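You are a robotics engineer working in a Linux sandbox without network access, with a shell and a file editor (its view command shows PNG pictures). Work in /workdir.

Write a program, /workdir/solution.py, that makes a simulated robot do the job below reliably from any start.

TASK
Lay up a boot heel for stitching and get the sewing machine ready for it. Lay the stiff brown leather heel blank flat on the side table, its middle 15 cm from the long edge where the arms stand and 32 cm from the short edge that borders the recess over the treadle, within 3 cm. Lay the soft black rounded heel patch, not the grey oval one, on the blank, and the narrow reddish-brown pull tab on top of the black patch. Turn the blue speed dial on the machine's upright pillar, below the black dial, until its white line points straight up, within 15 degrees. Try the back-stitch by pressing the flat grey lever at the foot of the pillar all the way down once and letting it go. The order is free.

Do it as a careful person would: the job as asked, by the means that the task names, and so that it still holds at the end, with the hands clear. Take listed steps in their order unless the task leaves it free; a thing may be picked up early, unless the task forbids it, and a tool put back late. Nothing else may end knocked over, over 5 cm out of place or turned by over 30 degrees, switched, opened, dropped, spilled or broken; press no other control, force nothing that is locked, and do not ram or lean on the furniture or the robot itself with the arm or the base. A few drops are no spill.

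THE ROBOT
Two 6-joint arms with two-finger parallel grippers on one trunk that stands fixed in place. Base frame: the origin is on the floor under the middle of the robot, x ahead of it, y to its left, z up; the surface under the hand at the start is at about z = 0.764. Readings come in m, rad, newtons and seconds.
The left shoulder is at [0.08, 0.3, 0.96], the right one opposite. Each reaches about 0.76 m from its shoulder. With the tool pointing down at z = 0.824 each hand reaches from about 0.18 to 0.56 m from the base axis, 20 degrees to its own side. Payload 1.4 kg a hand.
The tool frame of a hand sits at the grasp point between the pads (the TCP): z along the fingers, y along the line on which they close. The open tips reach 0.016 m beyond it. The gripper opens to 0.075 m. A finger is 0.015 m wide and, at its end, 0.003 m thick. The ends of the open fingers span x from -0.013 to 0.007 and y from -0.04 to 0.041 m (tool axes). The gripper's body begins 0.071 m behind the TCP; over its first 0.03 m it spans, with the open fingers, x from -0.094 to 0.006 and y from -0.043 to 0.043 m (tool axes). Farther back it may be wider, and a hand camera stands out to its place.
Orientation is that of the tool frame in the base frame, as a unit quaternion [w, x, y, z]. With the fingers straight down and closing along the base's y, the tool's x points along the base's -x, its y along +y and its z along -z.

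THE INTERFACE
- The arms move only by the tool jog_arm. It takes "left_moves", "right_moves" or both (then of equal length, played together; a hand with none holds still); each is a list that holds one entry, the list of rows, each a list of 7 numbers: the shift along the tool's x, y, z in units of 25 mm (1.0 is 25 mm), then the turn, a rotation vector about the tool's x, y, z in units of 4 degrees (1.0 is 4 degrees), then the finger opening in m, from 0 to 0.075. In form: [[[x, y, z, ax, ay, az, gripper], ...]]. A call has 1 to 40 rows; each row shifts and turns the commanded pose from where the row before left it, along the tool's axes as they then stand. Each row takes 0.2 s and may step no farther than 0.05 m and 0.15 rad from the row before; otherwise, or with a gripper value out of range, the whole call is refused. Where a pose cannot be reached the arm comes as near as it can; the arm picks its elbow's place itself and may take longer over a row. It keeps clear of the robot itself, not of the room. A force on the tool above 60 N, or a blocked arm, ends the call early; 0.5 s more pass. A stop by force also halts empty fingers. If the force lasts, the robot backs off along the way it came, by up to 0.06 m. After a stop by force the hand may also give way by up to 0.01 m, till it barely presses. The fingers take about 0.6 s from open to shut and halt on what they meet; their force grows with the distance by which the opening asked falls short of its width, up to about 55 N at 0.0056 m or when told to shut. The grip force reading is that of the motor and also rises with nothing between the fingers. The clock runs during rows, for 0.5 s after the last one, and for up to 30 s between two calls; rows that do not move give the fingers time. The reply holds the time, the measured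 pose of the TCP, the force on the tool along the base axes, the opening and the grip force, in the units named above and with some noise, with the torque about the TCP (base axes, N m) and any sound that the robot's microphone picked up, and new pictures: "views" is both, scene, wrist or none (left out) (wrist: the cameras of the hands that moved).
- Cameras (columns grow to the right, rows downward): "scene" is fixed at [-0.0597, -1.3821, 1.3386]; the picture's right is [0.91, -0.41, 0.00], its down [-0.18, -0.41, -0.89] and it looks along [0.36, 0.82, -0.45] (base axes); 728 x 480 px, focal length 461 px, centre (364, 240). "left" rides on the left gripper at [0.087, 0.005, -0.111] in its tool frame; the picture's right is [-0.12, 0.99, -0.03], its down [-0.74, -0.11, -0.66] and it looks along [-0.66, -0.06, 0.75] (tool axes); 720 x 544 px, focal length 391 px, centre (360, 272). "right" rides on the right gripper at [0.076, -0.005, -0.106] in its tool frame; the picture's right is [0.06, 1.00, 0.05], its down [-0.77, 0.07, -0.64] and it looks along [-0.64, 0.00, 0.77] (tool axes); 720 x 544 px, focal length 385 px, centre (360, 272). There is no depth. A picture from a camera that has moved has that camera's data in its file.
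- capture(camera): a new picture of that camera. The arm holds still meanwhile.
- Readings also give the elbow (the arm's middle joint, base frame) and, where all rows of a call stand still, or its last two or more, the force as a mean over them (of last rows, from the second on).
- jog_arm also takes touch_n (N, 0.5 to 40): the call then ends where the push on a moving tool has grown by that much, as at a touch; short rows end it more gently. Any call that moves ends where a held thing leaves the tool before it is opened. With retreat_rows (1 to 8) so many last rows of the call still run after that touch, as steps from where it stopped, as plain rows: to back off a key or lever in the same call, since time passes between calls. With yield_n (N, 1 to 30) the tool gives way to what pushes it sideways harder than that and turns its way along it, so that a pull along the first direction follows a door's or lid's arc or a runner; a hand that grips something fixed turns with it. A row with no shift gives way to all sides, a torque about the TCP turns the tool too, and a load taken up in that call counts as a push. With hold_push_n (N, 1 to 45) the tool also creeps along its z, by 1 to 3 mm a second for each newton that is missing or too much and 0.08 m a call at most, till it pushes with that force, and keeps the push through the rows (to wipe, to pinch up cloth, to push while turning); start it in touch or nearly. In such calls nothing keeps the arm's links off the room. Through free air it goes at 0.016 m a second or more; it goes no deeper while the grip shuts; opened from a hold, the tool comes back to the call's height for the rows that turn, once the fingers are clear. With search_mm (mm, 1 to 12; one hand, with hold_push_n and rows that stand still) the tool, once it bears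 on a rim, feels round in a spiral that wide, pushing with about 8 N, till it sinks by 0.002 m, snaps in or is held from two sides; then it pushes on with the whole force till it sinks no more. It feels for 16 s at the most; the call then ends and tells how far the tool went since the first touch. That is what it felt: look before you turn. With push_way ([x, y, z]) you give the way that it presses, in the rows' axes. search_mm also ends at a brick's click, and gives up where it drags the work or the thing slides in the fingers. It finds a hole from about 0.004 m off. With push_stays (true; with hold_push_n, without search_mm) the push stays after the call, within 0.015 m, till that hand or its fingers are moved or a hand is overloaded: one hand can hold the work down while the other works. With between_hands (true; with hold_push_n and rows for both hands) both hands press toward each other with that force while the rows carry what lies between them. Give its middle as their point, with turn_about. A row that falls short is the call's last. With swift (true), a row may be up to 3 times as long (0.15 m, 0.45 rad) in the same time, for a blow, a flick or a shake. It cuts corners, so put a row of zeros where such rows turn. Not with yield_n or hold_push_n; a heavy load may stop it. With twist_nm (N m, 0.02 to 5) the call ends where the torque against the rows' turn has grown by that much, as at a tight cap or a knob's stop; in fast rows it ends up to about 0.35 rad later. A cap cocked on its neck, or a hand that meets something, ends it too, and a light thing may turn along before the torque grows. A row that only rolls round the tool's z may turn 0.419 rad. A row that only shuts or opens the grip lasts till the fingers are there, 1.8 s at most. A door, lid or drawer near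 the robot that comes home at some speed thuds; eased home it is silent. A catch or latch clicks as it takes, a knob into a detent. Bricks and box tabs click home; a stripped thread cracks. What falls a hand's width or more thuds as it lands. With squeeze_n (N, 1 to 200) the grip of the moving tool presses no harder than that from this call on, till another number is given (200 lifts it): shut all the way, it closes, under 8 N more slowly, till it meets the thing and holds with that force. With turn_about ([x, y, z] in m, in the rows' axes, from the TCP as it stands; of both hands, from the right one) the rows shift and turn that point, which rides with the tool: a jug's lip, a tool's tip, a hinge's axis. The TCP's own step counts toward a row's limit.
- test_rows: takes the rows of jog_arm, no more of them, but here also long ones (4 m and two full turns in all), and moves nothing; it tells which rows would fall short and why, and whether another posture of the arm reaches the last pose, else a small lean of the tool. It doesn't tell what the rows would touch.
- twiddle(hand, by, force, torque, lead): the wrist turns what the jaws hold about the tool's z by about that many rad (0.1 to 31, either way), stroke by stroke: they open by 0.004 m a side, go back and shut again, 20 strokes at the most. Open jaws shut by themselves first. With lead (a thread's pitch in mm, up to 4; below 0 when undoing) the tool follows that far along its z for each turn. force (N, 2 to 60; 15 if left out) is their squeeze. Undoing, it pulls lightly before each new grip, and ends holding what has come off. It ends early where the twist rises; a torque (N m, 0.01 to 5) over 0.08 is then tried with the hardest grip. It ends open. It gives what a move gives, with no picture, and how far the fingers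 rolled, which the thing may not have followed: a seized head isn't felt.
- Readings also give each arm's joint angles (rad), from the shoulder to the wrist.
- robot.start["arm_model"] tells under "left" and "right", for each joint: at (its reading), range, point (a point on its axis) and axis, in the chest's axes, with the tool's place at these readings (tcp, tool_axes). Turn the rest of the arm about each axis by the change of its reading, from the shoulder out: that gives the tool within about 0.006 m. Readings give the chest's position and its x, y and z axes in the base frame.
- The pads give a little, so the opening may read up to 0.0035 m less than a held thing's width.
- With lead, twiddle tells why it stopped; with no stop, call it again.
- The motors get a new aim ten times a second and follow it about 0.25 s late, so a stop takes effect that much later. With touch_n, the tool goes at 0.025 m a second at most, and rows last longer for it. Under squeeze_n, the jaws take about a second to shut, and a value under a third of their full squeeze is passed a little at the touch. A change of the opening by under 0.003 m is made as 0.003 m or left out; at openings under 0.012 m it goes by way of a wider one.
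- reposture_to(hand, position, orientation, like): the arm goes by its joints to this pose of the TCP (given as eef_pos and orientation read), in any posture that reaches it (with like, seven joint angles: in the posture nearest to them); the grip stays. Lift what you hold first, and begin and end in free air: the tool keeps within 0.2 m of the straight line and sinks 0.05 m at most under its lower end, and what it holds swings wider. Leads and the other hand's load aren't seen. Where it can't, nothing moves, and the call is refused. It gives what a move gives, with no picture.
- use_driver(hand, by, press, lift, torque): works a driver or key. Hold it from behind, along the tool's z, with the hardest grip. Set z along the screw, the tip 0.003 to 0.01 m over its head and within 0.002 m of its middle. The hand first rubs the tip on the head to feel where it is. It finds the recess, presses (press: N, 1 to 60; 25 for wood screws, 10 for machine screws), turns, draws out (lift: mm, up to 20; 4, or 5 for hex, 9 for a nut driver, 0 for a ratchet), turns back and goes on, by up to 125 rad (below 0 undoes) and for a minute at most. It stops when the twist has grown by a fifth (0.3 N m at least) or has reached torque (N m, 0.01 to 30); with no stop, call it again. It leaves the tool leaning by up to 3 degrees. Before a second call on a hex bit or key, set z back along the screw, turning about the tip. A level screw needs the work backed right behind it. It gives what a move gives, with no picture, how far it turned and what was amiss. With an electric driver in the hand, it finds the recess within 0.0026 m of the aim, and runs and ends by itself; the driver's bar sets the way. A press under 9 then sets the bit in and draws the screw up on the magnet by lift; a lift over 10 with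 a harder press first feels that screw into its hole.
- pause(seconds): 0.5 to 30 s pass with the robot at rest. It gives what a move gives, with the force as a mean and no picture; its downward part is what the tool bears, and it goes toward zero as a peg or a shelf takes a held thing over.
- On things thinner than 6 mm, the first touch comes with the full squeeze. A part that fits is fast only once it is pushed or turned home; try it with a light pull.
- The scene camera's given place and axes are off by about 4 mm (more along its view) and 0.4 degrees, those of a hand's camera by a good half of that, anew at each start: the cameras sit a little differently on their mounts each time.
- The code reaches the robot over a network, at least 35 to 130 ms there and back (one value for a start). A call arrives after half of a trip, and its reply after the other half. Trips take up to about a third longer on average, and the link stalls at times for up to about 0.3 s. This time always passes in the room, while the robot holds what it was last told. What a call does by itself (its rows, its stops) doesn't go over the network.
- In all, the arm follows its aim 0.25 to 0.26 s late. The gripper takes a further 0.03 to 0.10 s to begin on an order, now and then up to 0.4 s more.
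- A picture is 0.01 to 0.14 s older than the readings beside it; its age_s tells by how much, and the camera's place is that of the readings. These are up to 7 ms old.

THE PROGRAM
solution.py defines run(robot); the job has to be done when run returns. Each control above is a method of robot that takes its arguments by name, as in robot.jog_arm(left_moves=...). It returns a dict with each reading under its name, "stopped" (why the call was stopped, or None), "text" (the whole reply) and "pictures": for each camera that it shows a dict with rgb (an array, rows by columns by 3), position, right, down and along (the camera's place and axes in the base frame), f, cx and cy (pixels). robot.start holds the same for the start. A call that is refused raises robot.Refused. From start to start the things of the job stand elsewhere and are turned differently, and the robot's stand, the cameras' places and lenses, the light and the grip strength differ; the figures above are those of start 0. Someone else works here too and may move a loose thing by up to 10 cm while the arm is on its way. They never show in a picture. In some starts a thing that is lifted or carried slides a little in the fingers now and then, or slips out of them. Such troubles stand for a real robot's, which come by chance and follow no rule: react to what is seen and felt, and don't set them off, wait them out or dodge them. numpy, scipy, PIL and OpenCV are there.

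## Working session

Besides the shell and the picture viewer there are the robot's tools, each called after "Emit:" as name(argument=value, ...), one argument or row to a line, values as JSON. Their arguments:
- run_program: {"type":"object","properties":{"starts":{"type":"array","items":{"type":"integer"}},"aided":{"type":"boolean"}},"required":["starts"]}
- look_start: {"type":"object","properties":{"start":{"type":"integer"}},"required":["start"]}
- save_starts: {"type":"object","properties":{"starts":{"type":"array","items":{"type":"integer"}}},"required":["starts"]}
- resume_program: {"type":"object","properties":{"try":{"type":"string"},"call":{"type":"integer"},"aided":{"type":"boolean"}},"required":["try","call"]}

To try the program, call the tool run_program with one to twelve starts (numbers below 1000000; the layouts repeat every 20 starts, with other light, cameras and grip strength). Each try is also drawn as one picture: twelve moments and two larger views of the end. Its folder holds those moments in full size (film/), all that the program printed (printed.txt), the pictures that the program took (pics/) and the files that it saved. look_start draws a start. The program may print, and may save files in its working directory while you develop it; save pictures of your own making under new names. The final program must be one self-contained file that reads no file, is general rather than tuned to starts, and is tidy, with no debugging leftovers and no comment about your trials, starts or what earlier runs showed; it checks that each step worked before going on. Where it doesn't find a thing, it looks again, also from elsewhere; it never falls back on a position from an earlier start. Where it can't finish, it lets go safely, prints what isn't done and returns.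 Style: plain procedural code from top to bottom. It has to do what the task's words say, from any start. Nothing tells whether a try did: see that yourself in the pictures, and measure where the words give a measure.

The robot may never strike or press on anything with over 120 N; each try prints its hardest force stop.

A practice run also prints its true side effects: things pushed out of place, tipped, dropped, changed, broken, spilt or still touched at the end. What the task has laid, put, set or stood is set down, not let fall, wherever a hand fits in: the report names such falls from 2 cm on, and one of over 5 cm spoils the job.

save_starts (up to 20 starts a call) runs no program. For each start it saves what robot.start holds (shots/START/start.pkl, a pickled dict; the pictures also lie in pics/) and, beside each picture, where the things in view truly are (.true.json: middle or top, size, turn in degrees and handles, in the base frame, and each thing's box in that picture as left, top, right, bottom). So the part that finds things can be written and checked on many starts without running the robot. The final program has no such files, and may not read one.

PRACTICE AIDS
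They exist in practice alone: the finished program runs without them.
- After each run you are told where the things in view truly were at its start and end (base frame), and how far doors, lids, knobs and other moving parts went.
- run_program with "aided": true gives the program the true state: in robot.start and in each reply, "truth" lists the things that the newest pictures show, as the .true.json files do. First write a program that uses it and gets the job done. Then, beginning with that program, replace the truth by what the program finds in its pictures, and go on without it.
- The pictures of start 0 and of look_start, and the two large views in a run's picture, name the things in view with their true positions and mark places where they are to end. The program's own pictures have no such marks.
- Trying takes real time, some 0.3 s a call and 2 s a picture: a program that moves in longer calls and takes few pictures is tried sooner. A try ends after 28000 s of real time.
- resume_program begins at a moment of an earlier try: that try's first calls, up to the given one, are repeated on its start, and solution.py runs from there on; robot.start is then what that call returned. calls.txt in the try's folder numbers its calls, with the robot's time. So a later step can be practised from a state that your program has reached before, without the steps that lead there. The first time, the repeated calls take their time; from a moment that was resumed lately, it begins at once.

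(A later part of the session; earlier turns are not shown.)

Emit:
run_program(
  starts=[400,407,409,410],
)

```text
start 400: the program ran to its end; ended at 237 s after 123 calls; force stops 0; side effects: none; picture: runs/017_start400/film.png
truly, at the start (base frame, m): speed dial middle [0.617, 0.102, 0.939], turned to 55.0 degrees (shut -60.0, open 60.0); reverse lever middle [0.587, 0.161, 0.841], turned to -0.0 degrees (shut 0.0, open 14.0); flat heel counter blank middle [0.298, 0.041, 0.766], turned -4.0 degrees; front of the side table top [0.26, -0.59, 0.764], turned -94.0 degrees; black heel patch middle [0.503, -0.065, 0.765], its own corners [[0.462, -0.033, 0.765], [0.458, -0.092, 0.765], [0.545, -0.09, 0.765], [0.548, -0.047, 0.765]], 100% lying open; brown pull tab middle [0.498, -0.276, 0.765], its own corners [[0.437, -0.258, 0.765], [0.435, -0.285, 0.765], [0.56, -0.293, 0.765], [0.561, -0.267, 0.765]], 100% lying open; grey toe patch middle [0.244, -0.468, 0.765], its own corners [[0.201, -0.436, 0.765], [0.202, -0.502, 0.765], [0.287, -0.49, 0.765], [0.286, -0.445, 0.765]], 100% lying open; winder spindle middle [0.642, -0.221, 0.826], turned to 0.0 degrees (shut 0.0, open 360.0); green winder key middle [0.635, -0.16, 0.823], slid to -0.0 (shut 0.0, open 0.002); boot buckle middle [0.624, -0.466, 0.826], turned -58.0 degrees; stitch length dial middle [0.618, 0.132, 1.024], turned to 0.0 degrees (shut -60.0, open 60.0); thread tension nut middle [0.621, 0.432, 1.061], turned to 0.0 degrees (shut -90.0, open 90.0); hook cover middle [0.686, 0.45, 0.929], turned to -0.0 degrees (shut 0.0, open 120.0); red bobbin middle [0.64, -0.095, 0.773], turned -94.0 degrees; boot buckle middle [0.707, -0.423, 0.83], turned -74.0 degrees;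 blue pre-tension knob middle [0.617, 0.386, 1.132], turned to 0.0 degrees (shut -90.0, open 90.0)
truly, at the end (base frame, m): speed dial middle [0.617, 0.102, 0.939], turned to -0.1 degrees (shut -60.0, open 60.0); reverse lever middle [0.587, 0.161, 0.841], turned to -0.0 degrees (shut 0.0, open 14.0); flat heel counter blank middle [0.317, -0.19, 0.766], turned -3.0 degrees; front of the side table top [0.26, -0.59, 0.764], turned -94.0 degrees; black heel patch middle [0.314, -0.192, 0.769], its own corners [[0.272, -0.16, 0.769], [0.269, -0.219, 0.769], [0.356, -0.216, 0.769], [0.358, -0.172, 0.769]], 100% lying open; brown pull tab middle [0.312, -0.193, 0.771], its own corners [[0.251, -0.176, 0.771], [0.249, -0.203, 0.771], [0.374, -0.209, 0.771], [0.375, -0.183, 0.771]], 100% lying open; grey toe patch middle [0.244, -0.468, 0.765], its own corners [[0.201, -0.436, 0.765], [0.202, -0.502, 0.765], [0.287, -0.49, 0.765], [0.286, -0.445, 0.765]], 100% lying open; thread tension nut middle [0.621, 0.432, 1.061], turned to 0.0 degrees (shut -90.0, open 90.0); boot buckle middle [0.624, -0.466, 0.826], turned -58.0 degrees; blue pre-tension knob middle [0.617, 0.386, 1.132], turned to 0.0 degrees (shut -90.0, open 90.0); hook cover middle [0.686, 0.45, 0.929], turned to -0.0 degrees (shut 0.0, open 120.0); roller foot middle [0.678, 0.504, 0.96], turned to -0.0 degrees (shut 0.0, open 360.0); presser bar middle [0.683, 0.498, 0.99], slid to -0.0 (shut 0.0, open 0.012); boot buckle middle [0.598, 0.637, 0.815], turned -60.0 degrees; spare boot upper middle [0.685, -0.506, 0.792], its own corners [[0.435, -0.44, 0.769], [0.426, -0.688, 0.765], [0.934, -0.58, 0.765], [0.822, -0.369, 0.765]], 93% lying open; winder spindle middle [0.642, -0.221, 0.826], turned to 0.0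 degrees (shut 0.0, open 360.0)
truly, parts that move: speed dial turns from -60 (shut) to 60 (open) degrees: 55 at the start, -0.1 to 55 on the way, -0.1 at the end; reverse lever turns from 0 (shut) to 14 (open) degrees: -0 at the start, -0 to 14 on the way, -0 at the end; winder spindle turns from 0 (shut) to 360 (open) degrees: 0 at the start, 0 to 0 on the way, 0 at the end; green winder key slides from 0 (shut) to 2 (open) mm: -0 at the start, -0 to -0 on the way, -0 at the end; stitch length dial turns from -60 (shut) to 60 (open) degrees: 0 at the start, 0 to 0 on the way, 0 at the end; thread tension nut turns from -90 (shut) to 90 (open) degrees: 0 at the start, 0 to 0 on the way, 0 at the end; hook cover turns from 0 (shut) to 120 (open) degrees: -0 at the start, -0 to -0 on the way, -0 at the end; blue pre-tension knob turns from -90 (shut) to 90 (open) degrees: 0 at the start, 0 to 0 on the way, 0 at the end
All done.

start 407: the program ran to its end; ended at 235 s after 124 calls; force stops 0; side effects: none; picture: runs/017_start407/film.png
truly, at the start (base frame, m): speed dial middle [0.617, 0.201, 0.926], turned to 55.0 degrees (shut -60.0, open 60.0); reverse lever middle [0.581, 0.257, 0.828], turned to -0.0 degrees (shut 0.0, open 14.0); flat heel counter blank middle [0.269, -0.035, 0.753], turned 1.0 degrees; front of the side table top [0.321, -0.518, 0.751], turned -89.0 degrees; black heel patch middle [0.517, 0.025, 0.752], its own corners [[0.474, 0.054, 0.752], [0.474, -0.006, 0.752], [0.561, 0.004, 0.752], [0.56, 0.047, 0.752]], 100% lying open; brown pull tab middle [0.531, -0.185, 0.752], its own corners [[0.468, -0.173, 0.752], [0.468, -0.2, 0.752], [0.593, -0.198, 0.752], [0.593, -0.171, 0.752]], 100% lying open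; grey toe patch middle [0.294, -0.399, 0.752], its own corners [[0.248, -0.37, 0.752], [0.255, -0.436, 0.752], [0.339, -0.417, 0.752], [0.334, -0.372, 0.752]], 100% lying open; stitch length dial middle [0.615, 0.231, 1.011], turned to 0.0 degrees (shut -60.0, open 60.0); boot buckle middle [0.672, -0.364, 0.813], turned -53.0 degrees; power switch middle [0.6, 0.188, 1.113], turned to 12.0 degrees (shut -12.0, open 12.0); winder spindle middle [0.67, -0.118, 0.812], turned to 0.0 degrees (shut 0.0, open 360.0); spare boot upper middle [0.736, -0.398, 0.778], its own corners [[0.481, -0.355, 0.756], [0.494, -0.603, 0.752], [0.991, -0.451, 0.752], [0.862, -0.25, 0.751]], 93% lying open; boot buckle middle [0.751, -0.314, 0.816], turned -69.0 degrees; grey bobbin middle [0.615, 0.036, 0.76], turned -78.0 degrees; green winder key middle [0.657, -0.058, 0.81], slid to -0.0 (shut 0.0, open 0.002); hook cover middle [0.655, 0.554, 0.916], turned to -0.0 degrees (shut 0.0, open 120.0)
truly, at the end (base frame, m): speed dial middle [0.617, 0.201, 0.926], turned to -1.8 degrees (shut -60.0, open 60.0); reverse lever middle [0.581, 0.257, 0.828], turned to -0.0 degrees (shut 0.0, open 14.0); flat heel counter blank middle [0.339, -0.113, 0.753], turned 1.0 degrees; front of the side table top [0.321, -0.518, 0.751], turned -89.0 degrees; black heel patch middle [0.338, -0.115, 0.756], its own corners [[0.293, -0.087, 0.756], [0.295, -0.146, 0.756], [0.382, -0.135, 0.756], [0.38, -0.091, 0.756]], 100% lying open; brown pull tab middle [0.338, -0.117, 0.758], its own corners [[0.275, -0.105, 0.757], [0.276, -0.132, 0.757], [0.401, -0.129, 0.757], [0.4, -0.102, 0.757]], 100% lying open; grey toe patch middle [0.294, -0.399, 0.752], its own corners [[0.248, -0.37, 0.752], [0.255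, -0.436, 0.752], [0.339, -0.417, 0.752], [0.334, -0.372, 0.752]], 100% lying open; thread tension nut middle [0.593, 0.531, 1.047], turned to 0.0 degrees (shut -90.0, open 90.0); blue pre-tension knob middle [0.592, 0.484, 1.119], turned to 0.0 degrees (shut -90.0, open 90.0); stitch length dial middle [0.615, 0.231, 1.011], turned to 0.0 degrees (shut -60.0, open 60.0); hook cover middle [0.655, 0.554, 0.916], turned to -0.0 degrees (shut 0.0, open 120.0); roller foot middle [0.643, 0.607, 0.947], turned to -0.0 degrees (shut 0.0, open 360.0); presser bar middle [0.648, 0.601, 0.977], slid to -0.0 (shut 0.0, open 0.012); boot buckle middle [0.672, -0.364, 0.813], turned -53.0 degrees; power switch middle [0.6, 0.188, 1.113], turned to 12.0 degrees (shut -12.0, open 12.0); black buckle strap middle [0.568, -0.665, 0.752], its own corners [[0.487, -0.652, 0.752], [0.488, -0.68, 0.752], [0.649, -0.676, 0.752], [0.649, -0.65, 0.752]], 100% lying open
truly, parts that move: speed dial turns from -60 (shut) to 60 (open) degrees: 55 at the start, -1.8 to 55 on the way, -1.8 at the end; reverse lever turns from 0 (shut) to 14 (open) degrees: -0 at the start, -0 to 14 on the way, -0 at the end; stitch length dial turns from -60 (shut) to 60 (open) degrees: 0 at the start, 0 to 0 on the way, 0 at the end; power switch turns from -12 (shut) to 12 (open) degrees: 12 at the start, 12 to 12 on the way, 12 at the end; winder spindle turns from 0 (shut) to 360 (open) degrees: 0 at the start, 0 to 0 on the way, 0 at the end; green winder key slides from 0 (shut) to 2 (open) mm: -0 at the start, -0 to -0 on the way, -0 at the end; hook cover turns from 0 (shut) to 120 (open) degrees: -0 at the start, -0 to -0 on the way, -0 at the end; roller foot turns from 0 (shut) to 360 (open) degrees: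 -0 at the start, -0 to -0 on the way, -0 at the end
All done.

start 409: the program ran to its end; ended at 244 s after 125 calls; force stops 0; side effects: none; picture: runs/017_start409/film.png
truly, at the start (base frame, m): speed dial middle [0.609, 0.199, 0.932], turned to 55.0 degrees (shut -60.0, open 60.0); reverse lever middle [0.57, 0.253, 0.834], turned to -0.0 degrees (shut 0.0, open 14.0); flat heel counter blank middle [0.253, -0.086, 0.759], turned 4.0 degrees; front of the side table top [0.357, -0.537, 0.757], turned -86.0 degrees; black heel patch middle [0.521, 0.017, 0.758], its own corners [[0.475, 0.043, 0.758], [0.48, -0.016, 0.758], [0.565, -0.001, 0.758], [0.562, 0.042, 0.758]], 100% lying open; brown pull tab middle [0.546, -0.192, 0.758], its own corners [[0.483, -0.183, 0.758], [0.485, -0.21, 0.758], [0.61, -0.2, 0.758], [0.608, -0.173, 0.758]], 100% lying open; grey toe patch middle [0.323, -0.419, 0.758], its own corners [[0.276, -0.393, 0.758], [0.286, -0.459, 0.758], [0.369, -0.434, 0.758], [0.361, -0.39, 0.758]], 100% lying open; boot buckle middle [0.699, -0.362, 0.819], turned -49.0 degrees; power switch middle [0.593, 0.185, 1.119], turned to 12.0 degrees (shut -12.0, open 12.0); hook cover middle [0.626, 0.554, 0.922], turned to -0.0 degrees (shut 0.0, open 120.0); blue pre-tension knob middle [0.567, 0.48, 1.125], turned to 0.0 degrees (shut -90.0, open 90.0); knee lifter middle [0.55, 0.313, 0.557], turned to -0.0 degrees (shut 0.0, open 14.0); spare boot upper middle [0.765, -0.392, 0.785], its own corners [[0.507, -0.364, 0.762], [0.535, -0.611, 0.758], [1.022, -0.429, 0.758], [0.881, -0.236, 0.758]], 93% lying open; black bobbin middle [0.684, 0.09, 0.766], turned -102.0 degrees; boot buckle middle [0.774, -0.307,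 0.822], turned -65.0 degrees; grey bobbin middle [0.676, 0.053, 0.766], turned -102.0 degrees
truly, at the end (base frame, m): speed dial middle [0.609, 0.199, 0.932], turned to 0.8 degrees (shut -60.0, open 60.0); reverse lever middle [0.57, 0.253, 0.834], turned to -0.0 degrees (shut 0.0, open 14.0); flat heel counter blank middle [0.355, -0.13, 0.759], turned 5.0 degrees; front of the side table top [0.357, -0.537, 0.757], turned -86.0 degrees; black heel patch middle [0.354, -0.131, 0.762], its own corners [[0.308, -0.106, 0.762], [0.314, -0.165, 0.762], [0.399, -0.148, 0.762], [0.395, -0.105, 0.762]], 100% lying open; brown pull tab middle [0.351, -0.132, 0.764], its own corners [[0.288, -0.125, 0.763], [0.29, -0.152, 0.763], [0.415, -0.139, 0.763], [0.412, -0.113, 0.763]], 100% lying open; grey toe patch middle [0.323, -0.419, 0.758], its own corners [[0.276, -0.393, 0.758], [0.286, -0.459, 0.758], [0.369, -0.434, 0.758], [0.361, -0.39, 0.758]], 100% lying open; blue pre-tension knob middle [0.567, 0.48, 1.125], turned to 0.0 degrees (shut -90.0, open 90.0); hook cover middle [0.626, 0.554, 0.922], turned to -0.0 degrees (shut 0.0, open 120.0); roller foot middle [0.611, 0.606, 0.953], turned to -0.0 degrees (shut 0.0, open 360.0); stitch length dial middle [0.606, 0.229, 1.017], turned to 0.0 degrees (shut -60.0, open 60.0); power switch middle [0.593, 0.185, 1.119], turned to 12.0 degrees (shut -12.0, open 12.0); boot buckle middle [0.699, -0.362, 0.819], turned -49.0 degrees; boot upper at the machine middle [0.581, 0.695, 0.775], its own corners [[0.346, 0.731, 0.702], [0.361, 0.481, 0.716], [0.836, 0.652, 0.761], [0.698, 0.849, 0.758]], 93% lying open; black buckle strap middle [0.613, -0.668, 0.758], its own corners [[0.531, -0.66, 0.758], [0.533, -0.688,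 0.758], [0.694, -0.675, 0.758], [0.692, -0.649, 0.758]], 100% lying open; spare boot upper middle [0.765, -0.392, 0.785], its own corners [[0.507, -0.364, 0.762], [0.535, -0.611, 0.758], [1.022, -0.429, 0.758], [0.881, -0.236, 0.758]], 93% lying open
truly, parts that move: speed dial turns from -60 (shut) to 60 (open) degrees: 55 at the start, 0.8 to 55 on the way, 0.8 at the end; reverse lever turns from 0 (shut) to 14 (open) degrees: -0 at the start, -0 to 14 on the way, -0 at the end; power switch turns from -12 (shut) to 12 (open) degrees: 12 at the start, 12 to 12 on the way, 12 at the end; hook cover turns from 0 (shut) to 120 (open) degrees: -0 at the start, -0 to -0 on the way, -0 at the end; blue pre-tension knob turns from -90 (shut) to 90 (open) degrees: 0 at the start, 0 to 0 on the way, 0 at the end; knee lifter turns from 0 (shut) to 14 (open) degrees: -0 at the start, -0 to -0 on the way, -0 at the end; green winder key slides from 0 (shut) to 2 (open) mm: -0 at the start, -0 to -0 on the way, -0 at the end; winder spindle turns from 0 (shut) to 360 (open) degrees: 0 at the start, 0 to 0 on the way, 0 at the end
Trying again: the right arm stopped: stopped in row 7 (right hand): the held thing left the tool; the commanded pose is now the measured one.
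All done.

start 410: the program ran to its end; ended at 241 s after 123 calls; force stops 0; side effects: none; picture: runs/017_start410/film.png
truly, at the start (base frame, m): speed dial middle [0.655, 0.074, 0.943], turned to 55.0 degrees (shut -60.0, open 60.0); reverse lever middle [0.622, 0.132, 0.845], turned to -0.0 degrees (shut 0.0, open 14.0); flat heel counter blank middle [0.377, 0.002, 0.77], turned -2.0 degrees; front of the side table top [0.32, -0.629, 0.768], turned -92.0 degrees; black heel patch middle [0.546, -0.097, 0.769], its own corners [[0.503, -0.066, 0.769], [0.501, -0.125, 0.769], [0.588, -0.121, 0.769], [0.59, -0.077, 0.769]], 100% lying open; brown pull tab middle [0.547, -0.307, 0.769], its own corners [[0.486, -0.292, 0.769], [0.484, -0.318, 0.769], [0.609, -0.323, 0.769], [0.61, -0.296, 0.769]], 100% lying open; grey toe patch middle [0.3, -0.508, 0.769], its own corners [[0.255, -0.477, 0.769], [0.259, -0.543, 0.769], [0.343, -0.528, 0.769], [0.341, -0.483, 0.769]], 100% lying open; winder spindle middle [0.69, -0.248, 0.829], turned to 0.0 degrees (shut 0.0, open 360.0); green winder key middle [0.68, -0.187, 0.827], slid to -0.0 (shut 0.0, open 0.002); red bobbin middle [0.661, -0.113, 0.777], turned -106.0 degrees; hook cover middle [0.712, 0.424, 0.933], turned to -0.0 degrees (shut 0.0, open 120.0); boot buckle middle [0.679, -0.494, 0.83], turned -56.0 degrees; white bobbin middle [0.702, -0.125, 0.777], turned -106.0 degrees; grey bobbin middle [0.672, -0.077, 0.777], turned -106.0 degrees; red bobbin dish middle [0.692, -0.083, 0.775], turned -106.0 degrees; boot buckle middle [0.761, -0.448, 0.833], turned -72.0 degrees
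truly, at the end (base frame, m): speed dial middle [0.655, 0.074, 0.943], turned to 0.0 degrees (shut -60.0, open 60.0); reverse lever middle [0.622, 0.132, 0.845], turned to -0.0 degrees (shut 0.0, open 14.0); flat heel counter blank middle [0.355, -0.224, 0.77], turned -2.0 degrees; front of the side table top [0.32, -0.629, 0.768], turned -92.0 degrees; black heel patch middle [0.351, -0.235, 0.773], its own corners [[0.309, -0.204, 0.773], [0.307, -0.264, 0.772], [0.393, -0.258, 0.773], [0.395, -0.215, 0.773]], 100% lying open; brown pull tab middle [0.351, -0.232, 0.775], its own corners [[0.289, -0.216, 0.774], [0.288, -0.243, 0.774], [0.413, -0.248, 0.774], [0.414, -0.221, 0.774]], 100% lying open; grey toe patch middle [0.3, -0.508, 0.769], its own corners [[0.255, -0.477, 0.769], [0.259, -0.543, 0.769], [0.343, -0.528, 0.769], [0.341, -0.483, 0.769]], 100% lying open; boot buckle middle [0.679, -0.494, 0.83], turned -56.0 degrees; hook cover middle [0.712, 0.424, 0.933], turned to -0.0 degrees (shut 0.0, open 120.0); boot upper at the machine middle [0.683, 0.569, 0.786], its own corners [[0.454, 0.632, 0.713], [0.441, 0.381, 0.727], [0.932, 0.498, 0.772], [0.817, 0.709, 0.768]], 93% lying open; winder spindle middle [0.69, -0.248, 0.829], turned to 0.0 degrees (shut 0.0, open 360.0); spare boot upper middle [0.741, -0.532, 0.795], its own corners [[0.489, -0.474, 0.773], [0.489, -0.722, 0.769], [0.993, -0.598, 0.769], [0.875, -0.39, 0.768]], 93% lying open; green winder key middle [0.68, -0.187, 0.827], slid to -0.0 (shut 0.0, open 0.002); boot buckle middle [0.761, -0.448, 0.833], turned -72.0 degrees
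truly, parts that move: speed dial turns from -60 (shut) to 60 (open) degrees: 55 at the start, 0 to 55 on the way, 0 at the end; reverse lever turns from 0 (shut) to 14 (open) degrees: -0 at the start, -0 to 14 on the way, -0 at the end; winder spindle turns from 0 (shut) to 360 (open) degrees: 0 at the start, 0 to 0 on the way, 0 at the end; green winder key slides from 0 (shut) to 2 (open) mm: -0 at the start, -0 to -0 on the way, -0 at the end; hook cover turns from 0 (shut) to 120 (open) degrees: -0 at the start, -0 to -0 on the way, -0 at the end; power switch turns from -12 (shut) to 12 (open) degrees: 12 at the start, 12 to 12 on the way, 12 at the end; handwheel turns from 0 (shut) to 360 (open) degrees: 0 at the start, 0 to 0 on the way, 0 at the end; stitch length dial turns from -60 (shut) to 60 (open) degrees: 0 at the start, 0 to 0 on the way, 0 at the end
All done.
```

```bash
cd /workdir && cat > dev/goal.py <<'EOF'
import sys, numpy as np
def chk(name, front, yaw, patch0, blank, patch, tab):
    a=np.radians(yaw); R=np.array([[np.cos(a),-np.sin(a)],[np.sin(a),np.cos(a)]])
    g=np.array(patch0)+R@[-0.184,-0.140]
    rel=R.T@(g-np.array(front))
    print(name,'goal',g.round(3),'goal rel front',rel.round(3),'blank off %.0f mm'%(1000*np.linalg.norm(g-blank)),'patch off %.0f'%(1000*np.linalg.norm(np.array(patch)-blank)),'tab off %.0f'%(1000*np.linalg.norm(np.array(tab)-patch)))
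EOF
python3 - <<'EOF'
exec(open('/workdir/dev/goal.py').read())
chk(400,(.26,-.59),-4,(.503,-.065),(.317,-.19),(.314,-.192),(.312,-.193))
chk(407,(.321,-.518),1,(.517,.025),(.339,-.113),(.338,-.115),(.338,-.117))
chk(409,(.357,-.537),4,(.521,.017),(.355,-.13),(.354,-.131),(.351,-.132))
chk(410,(.32,-.629),-2,(.546,-.097),(.355,-.224),(.351,-.235),(.351,-.232))
EOF
ls runs/017_start409 runs/017_start409/film; grep -n "left the tool" -B3 -A12 runs/017_start409/calls.txt | cut -c1-220 | head -60; tail -40 runs/017_start409/calls.txt | cut -c1-200
```

```text
400 goal [ 0.31  -0.192] goal rel front [0.022 0.401] blank off 8 mm patch off 4 tab off 2
407 goal [ 0.335 -0.118] goal rel front [0.021 0.399] blank off 6 mm patch off 2 tab off 2
409 goal [ 0.347 -0.135] goal rel front [0.018 0.401] blank off 10 mm patch off 1 tab off 3
410 goal [ 0.357 -0.23 ] goal rel front [0.023 0.4  ] blank off 7 mm patch off 12 tab off 3
runs/017_start409:
calls.txt
film
film.png
pics
printed.txt
solution.py

runs/017_start409/film:
00_0s.png
01_17s.png
02_40s.png
03_57s.png
04_74s.png
05_92s.png
06_104s.png
07_123s.png
08_147s.png
09_180s.png
10_217s.png
11_244s.png
86 152.4 s reposture_to
87 154.3 s jog_arm
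88 154.4 s capture
89 159.0 s jog_arm
90 159.2 s capture
91 161.2 s jog_arm
92 163.7 s jog_arm
93 164.9 s jog_arm
94 170.2 s jog_arm
95 172.2 s jog_arm
96 176.7 s jog_arm
97 176.8 s capture
98 178.7 s jog_arm
99 180.1 s jog_arm
100 186.2 s jog_arm
101 192.2 s jog_arm
102 193.7 s jog_arm
103 195.1 s jog_arm
104 196.9 s jog_arm
105 198.2 s jog_arm
106 200.2 s jog_arm
107 200.4 s capture
108 205.1 s jog_arm
109 205.2 s capture
110 207.4 s jog_arm
111 209.8 s jog_arm
112 211.2 s jog_arm
113 214.8 s jog_arm
114 217.2 s jog_arm
115 221.6 s jog_arm
116 221.7 s capture
117 224.2 s jog_arm
118 230.2 s jog_arm
119 231.7 s jog_arm
120 232.9 s jog_arm
121 234.8 s jog_arm
122 236.2 s jog_arm
123 238.2 s jog_arm
124 238.4 s capture
125 243.4 s jog_arm
```

View /workdir/runs/017_start410/film.png

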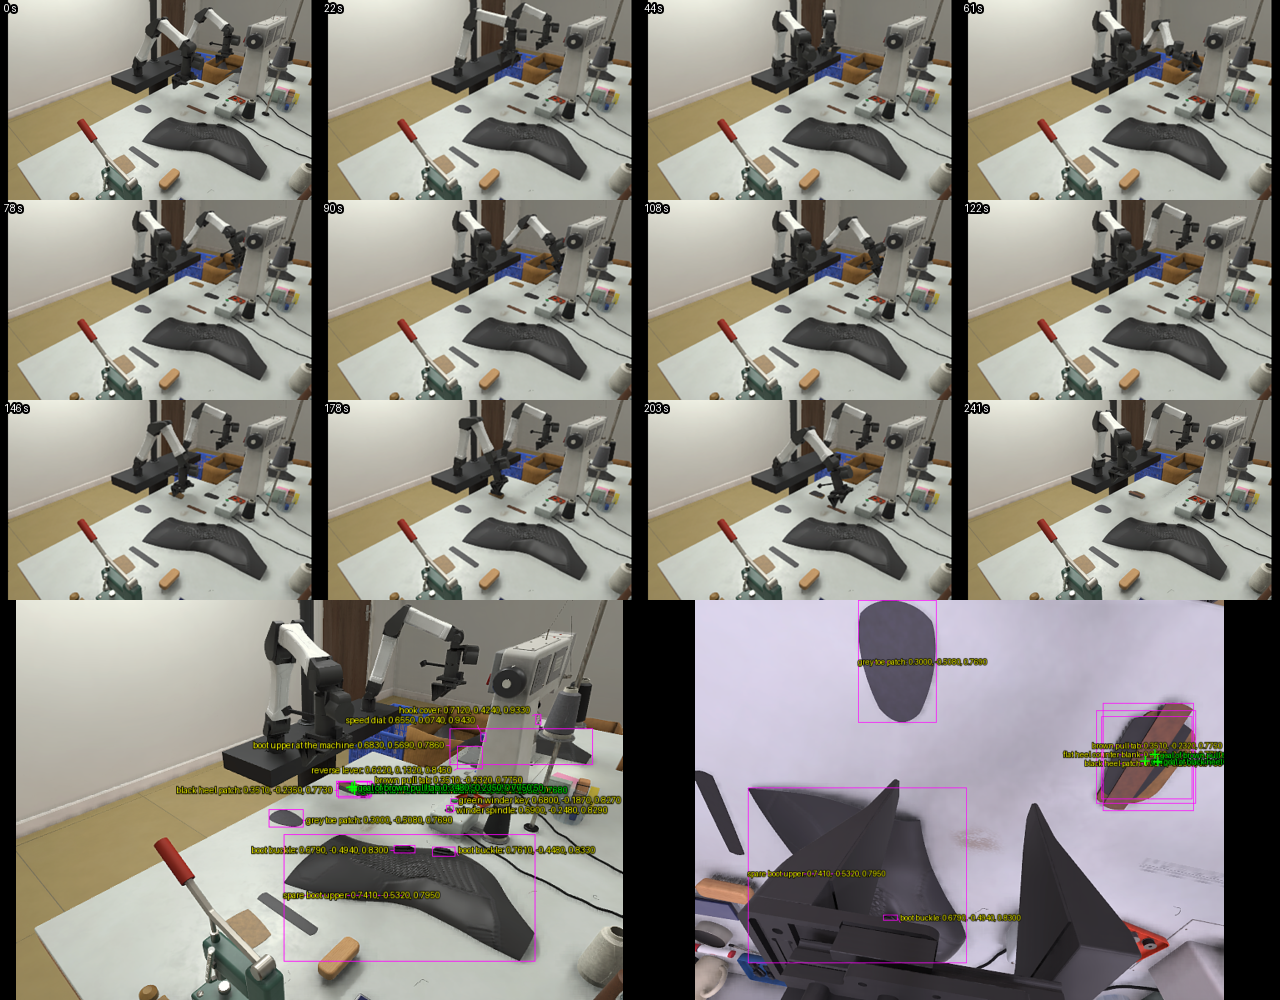

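```bash
cd /workdir && for s in 400 407 409 410; do echo $s $(ls runs/017_start$s/pics | grep png | tr '\n' ' '); awk '{printf "%s", ($4=="capture"?"C":($4=="jog_arm"?".":"R"))} END{print ""}' runs/017_start$s/calls.txt; done
```

```text
400 000_left.png 000_right.png 000_scene.png 003_right.png 006_right.png 009_right.png 011_right.png 014_right.png 016_right.png 019_right.png 021_right.png 023_right.png 027_left.png 030_left.png 032_left.png 035_left.png 037_left.png 040_left.png 042_left.png 053_left.png 055_left.png 090_right.png 106_right.png 109_right.png 117_right.png 129_right.png 131_right.png 141_right.png 150_right.png
..C.C.C.C.C.C.C.C.C..C.C.C.C.C.C.C.......C.C...........................C............C.C......C.........C.C.......C.......C.
407 000_left.png 000_right.png 000_scene.png 003_right.png 006_right.png 008_right.png 010_right.png 013_right.png 015_right.png 018_right.png 020_right.png 022_right.png 026_left.png 029_left.png 031_left.png 034_left.png 036_left.png 039_left.png 041_left.png 052_left.png 055_left.png 093_right.png 107_right.png 110_right.png 119_right.png 131_right.png 134_right.png 142_right.png 151_right.png
..C.C.C.C.C.C.C.C.C..C.C.C.C.C.C.C.......C.C.............................C...........C.C.......C.........C.C......C.......C.
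409 000_left.png 000_right.png 000_scene.png 003_right.png 006_right.png 009_right.png 011_right.png 014_right.png 016_right.png 019_right.png 021_right.png 023_right.png 028_left.png 031_left.png 033_left.png 036_left.png 038_left.png 041_left.png 043_left.png 054_left.png 057_left.png 096_right.png 111_right.png 114_right.png 122_right.png 134_right.png 137_right.png 145_right.png 154_right.png
..C.C.C.C.C.C.C.C.C..C.C.C.C.C.C.C.......C.C..............................C.........RR.C.C......C.........C.C......C.......C.
410 000_left.png 000_right.png 000_scene.png 003_right.png 006_right.png 008_right.png 010_right.png 013_right.png 015_right.png 018_right.png 020_right.png 022_right.png 026_left.png 029_left.png 031_left.png 034_left.png 036_left.png 039_left.png 041_left.png 052_left.png 055_left.png 091_right.png 106_right.png 109_right.png 118_right.png 130_right.png 133_right.png 141_right.png 150_right.png
..C.C.C.C.C.C.C.C.C..C.C.C.C.C.C.C.......C.C............................C...........C.C.......C.........C.C......C.......C.
```

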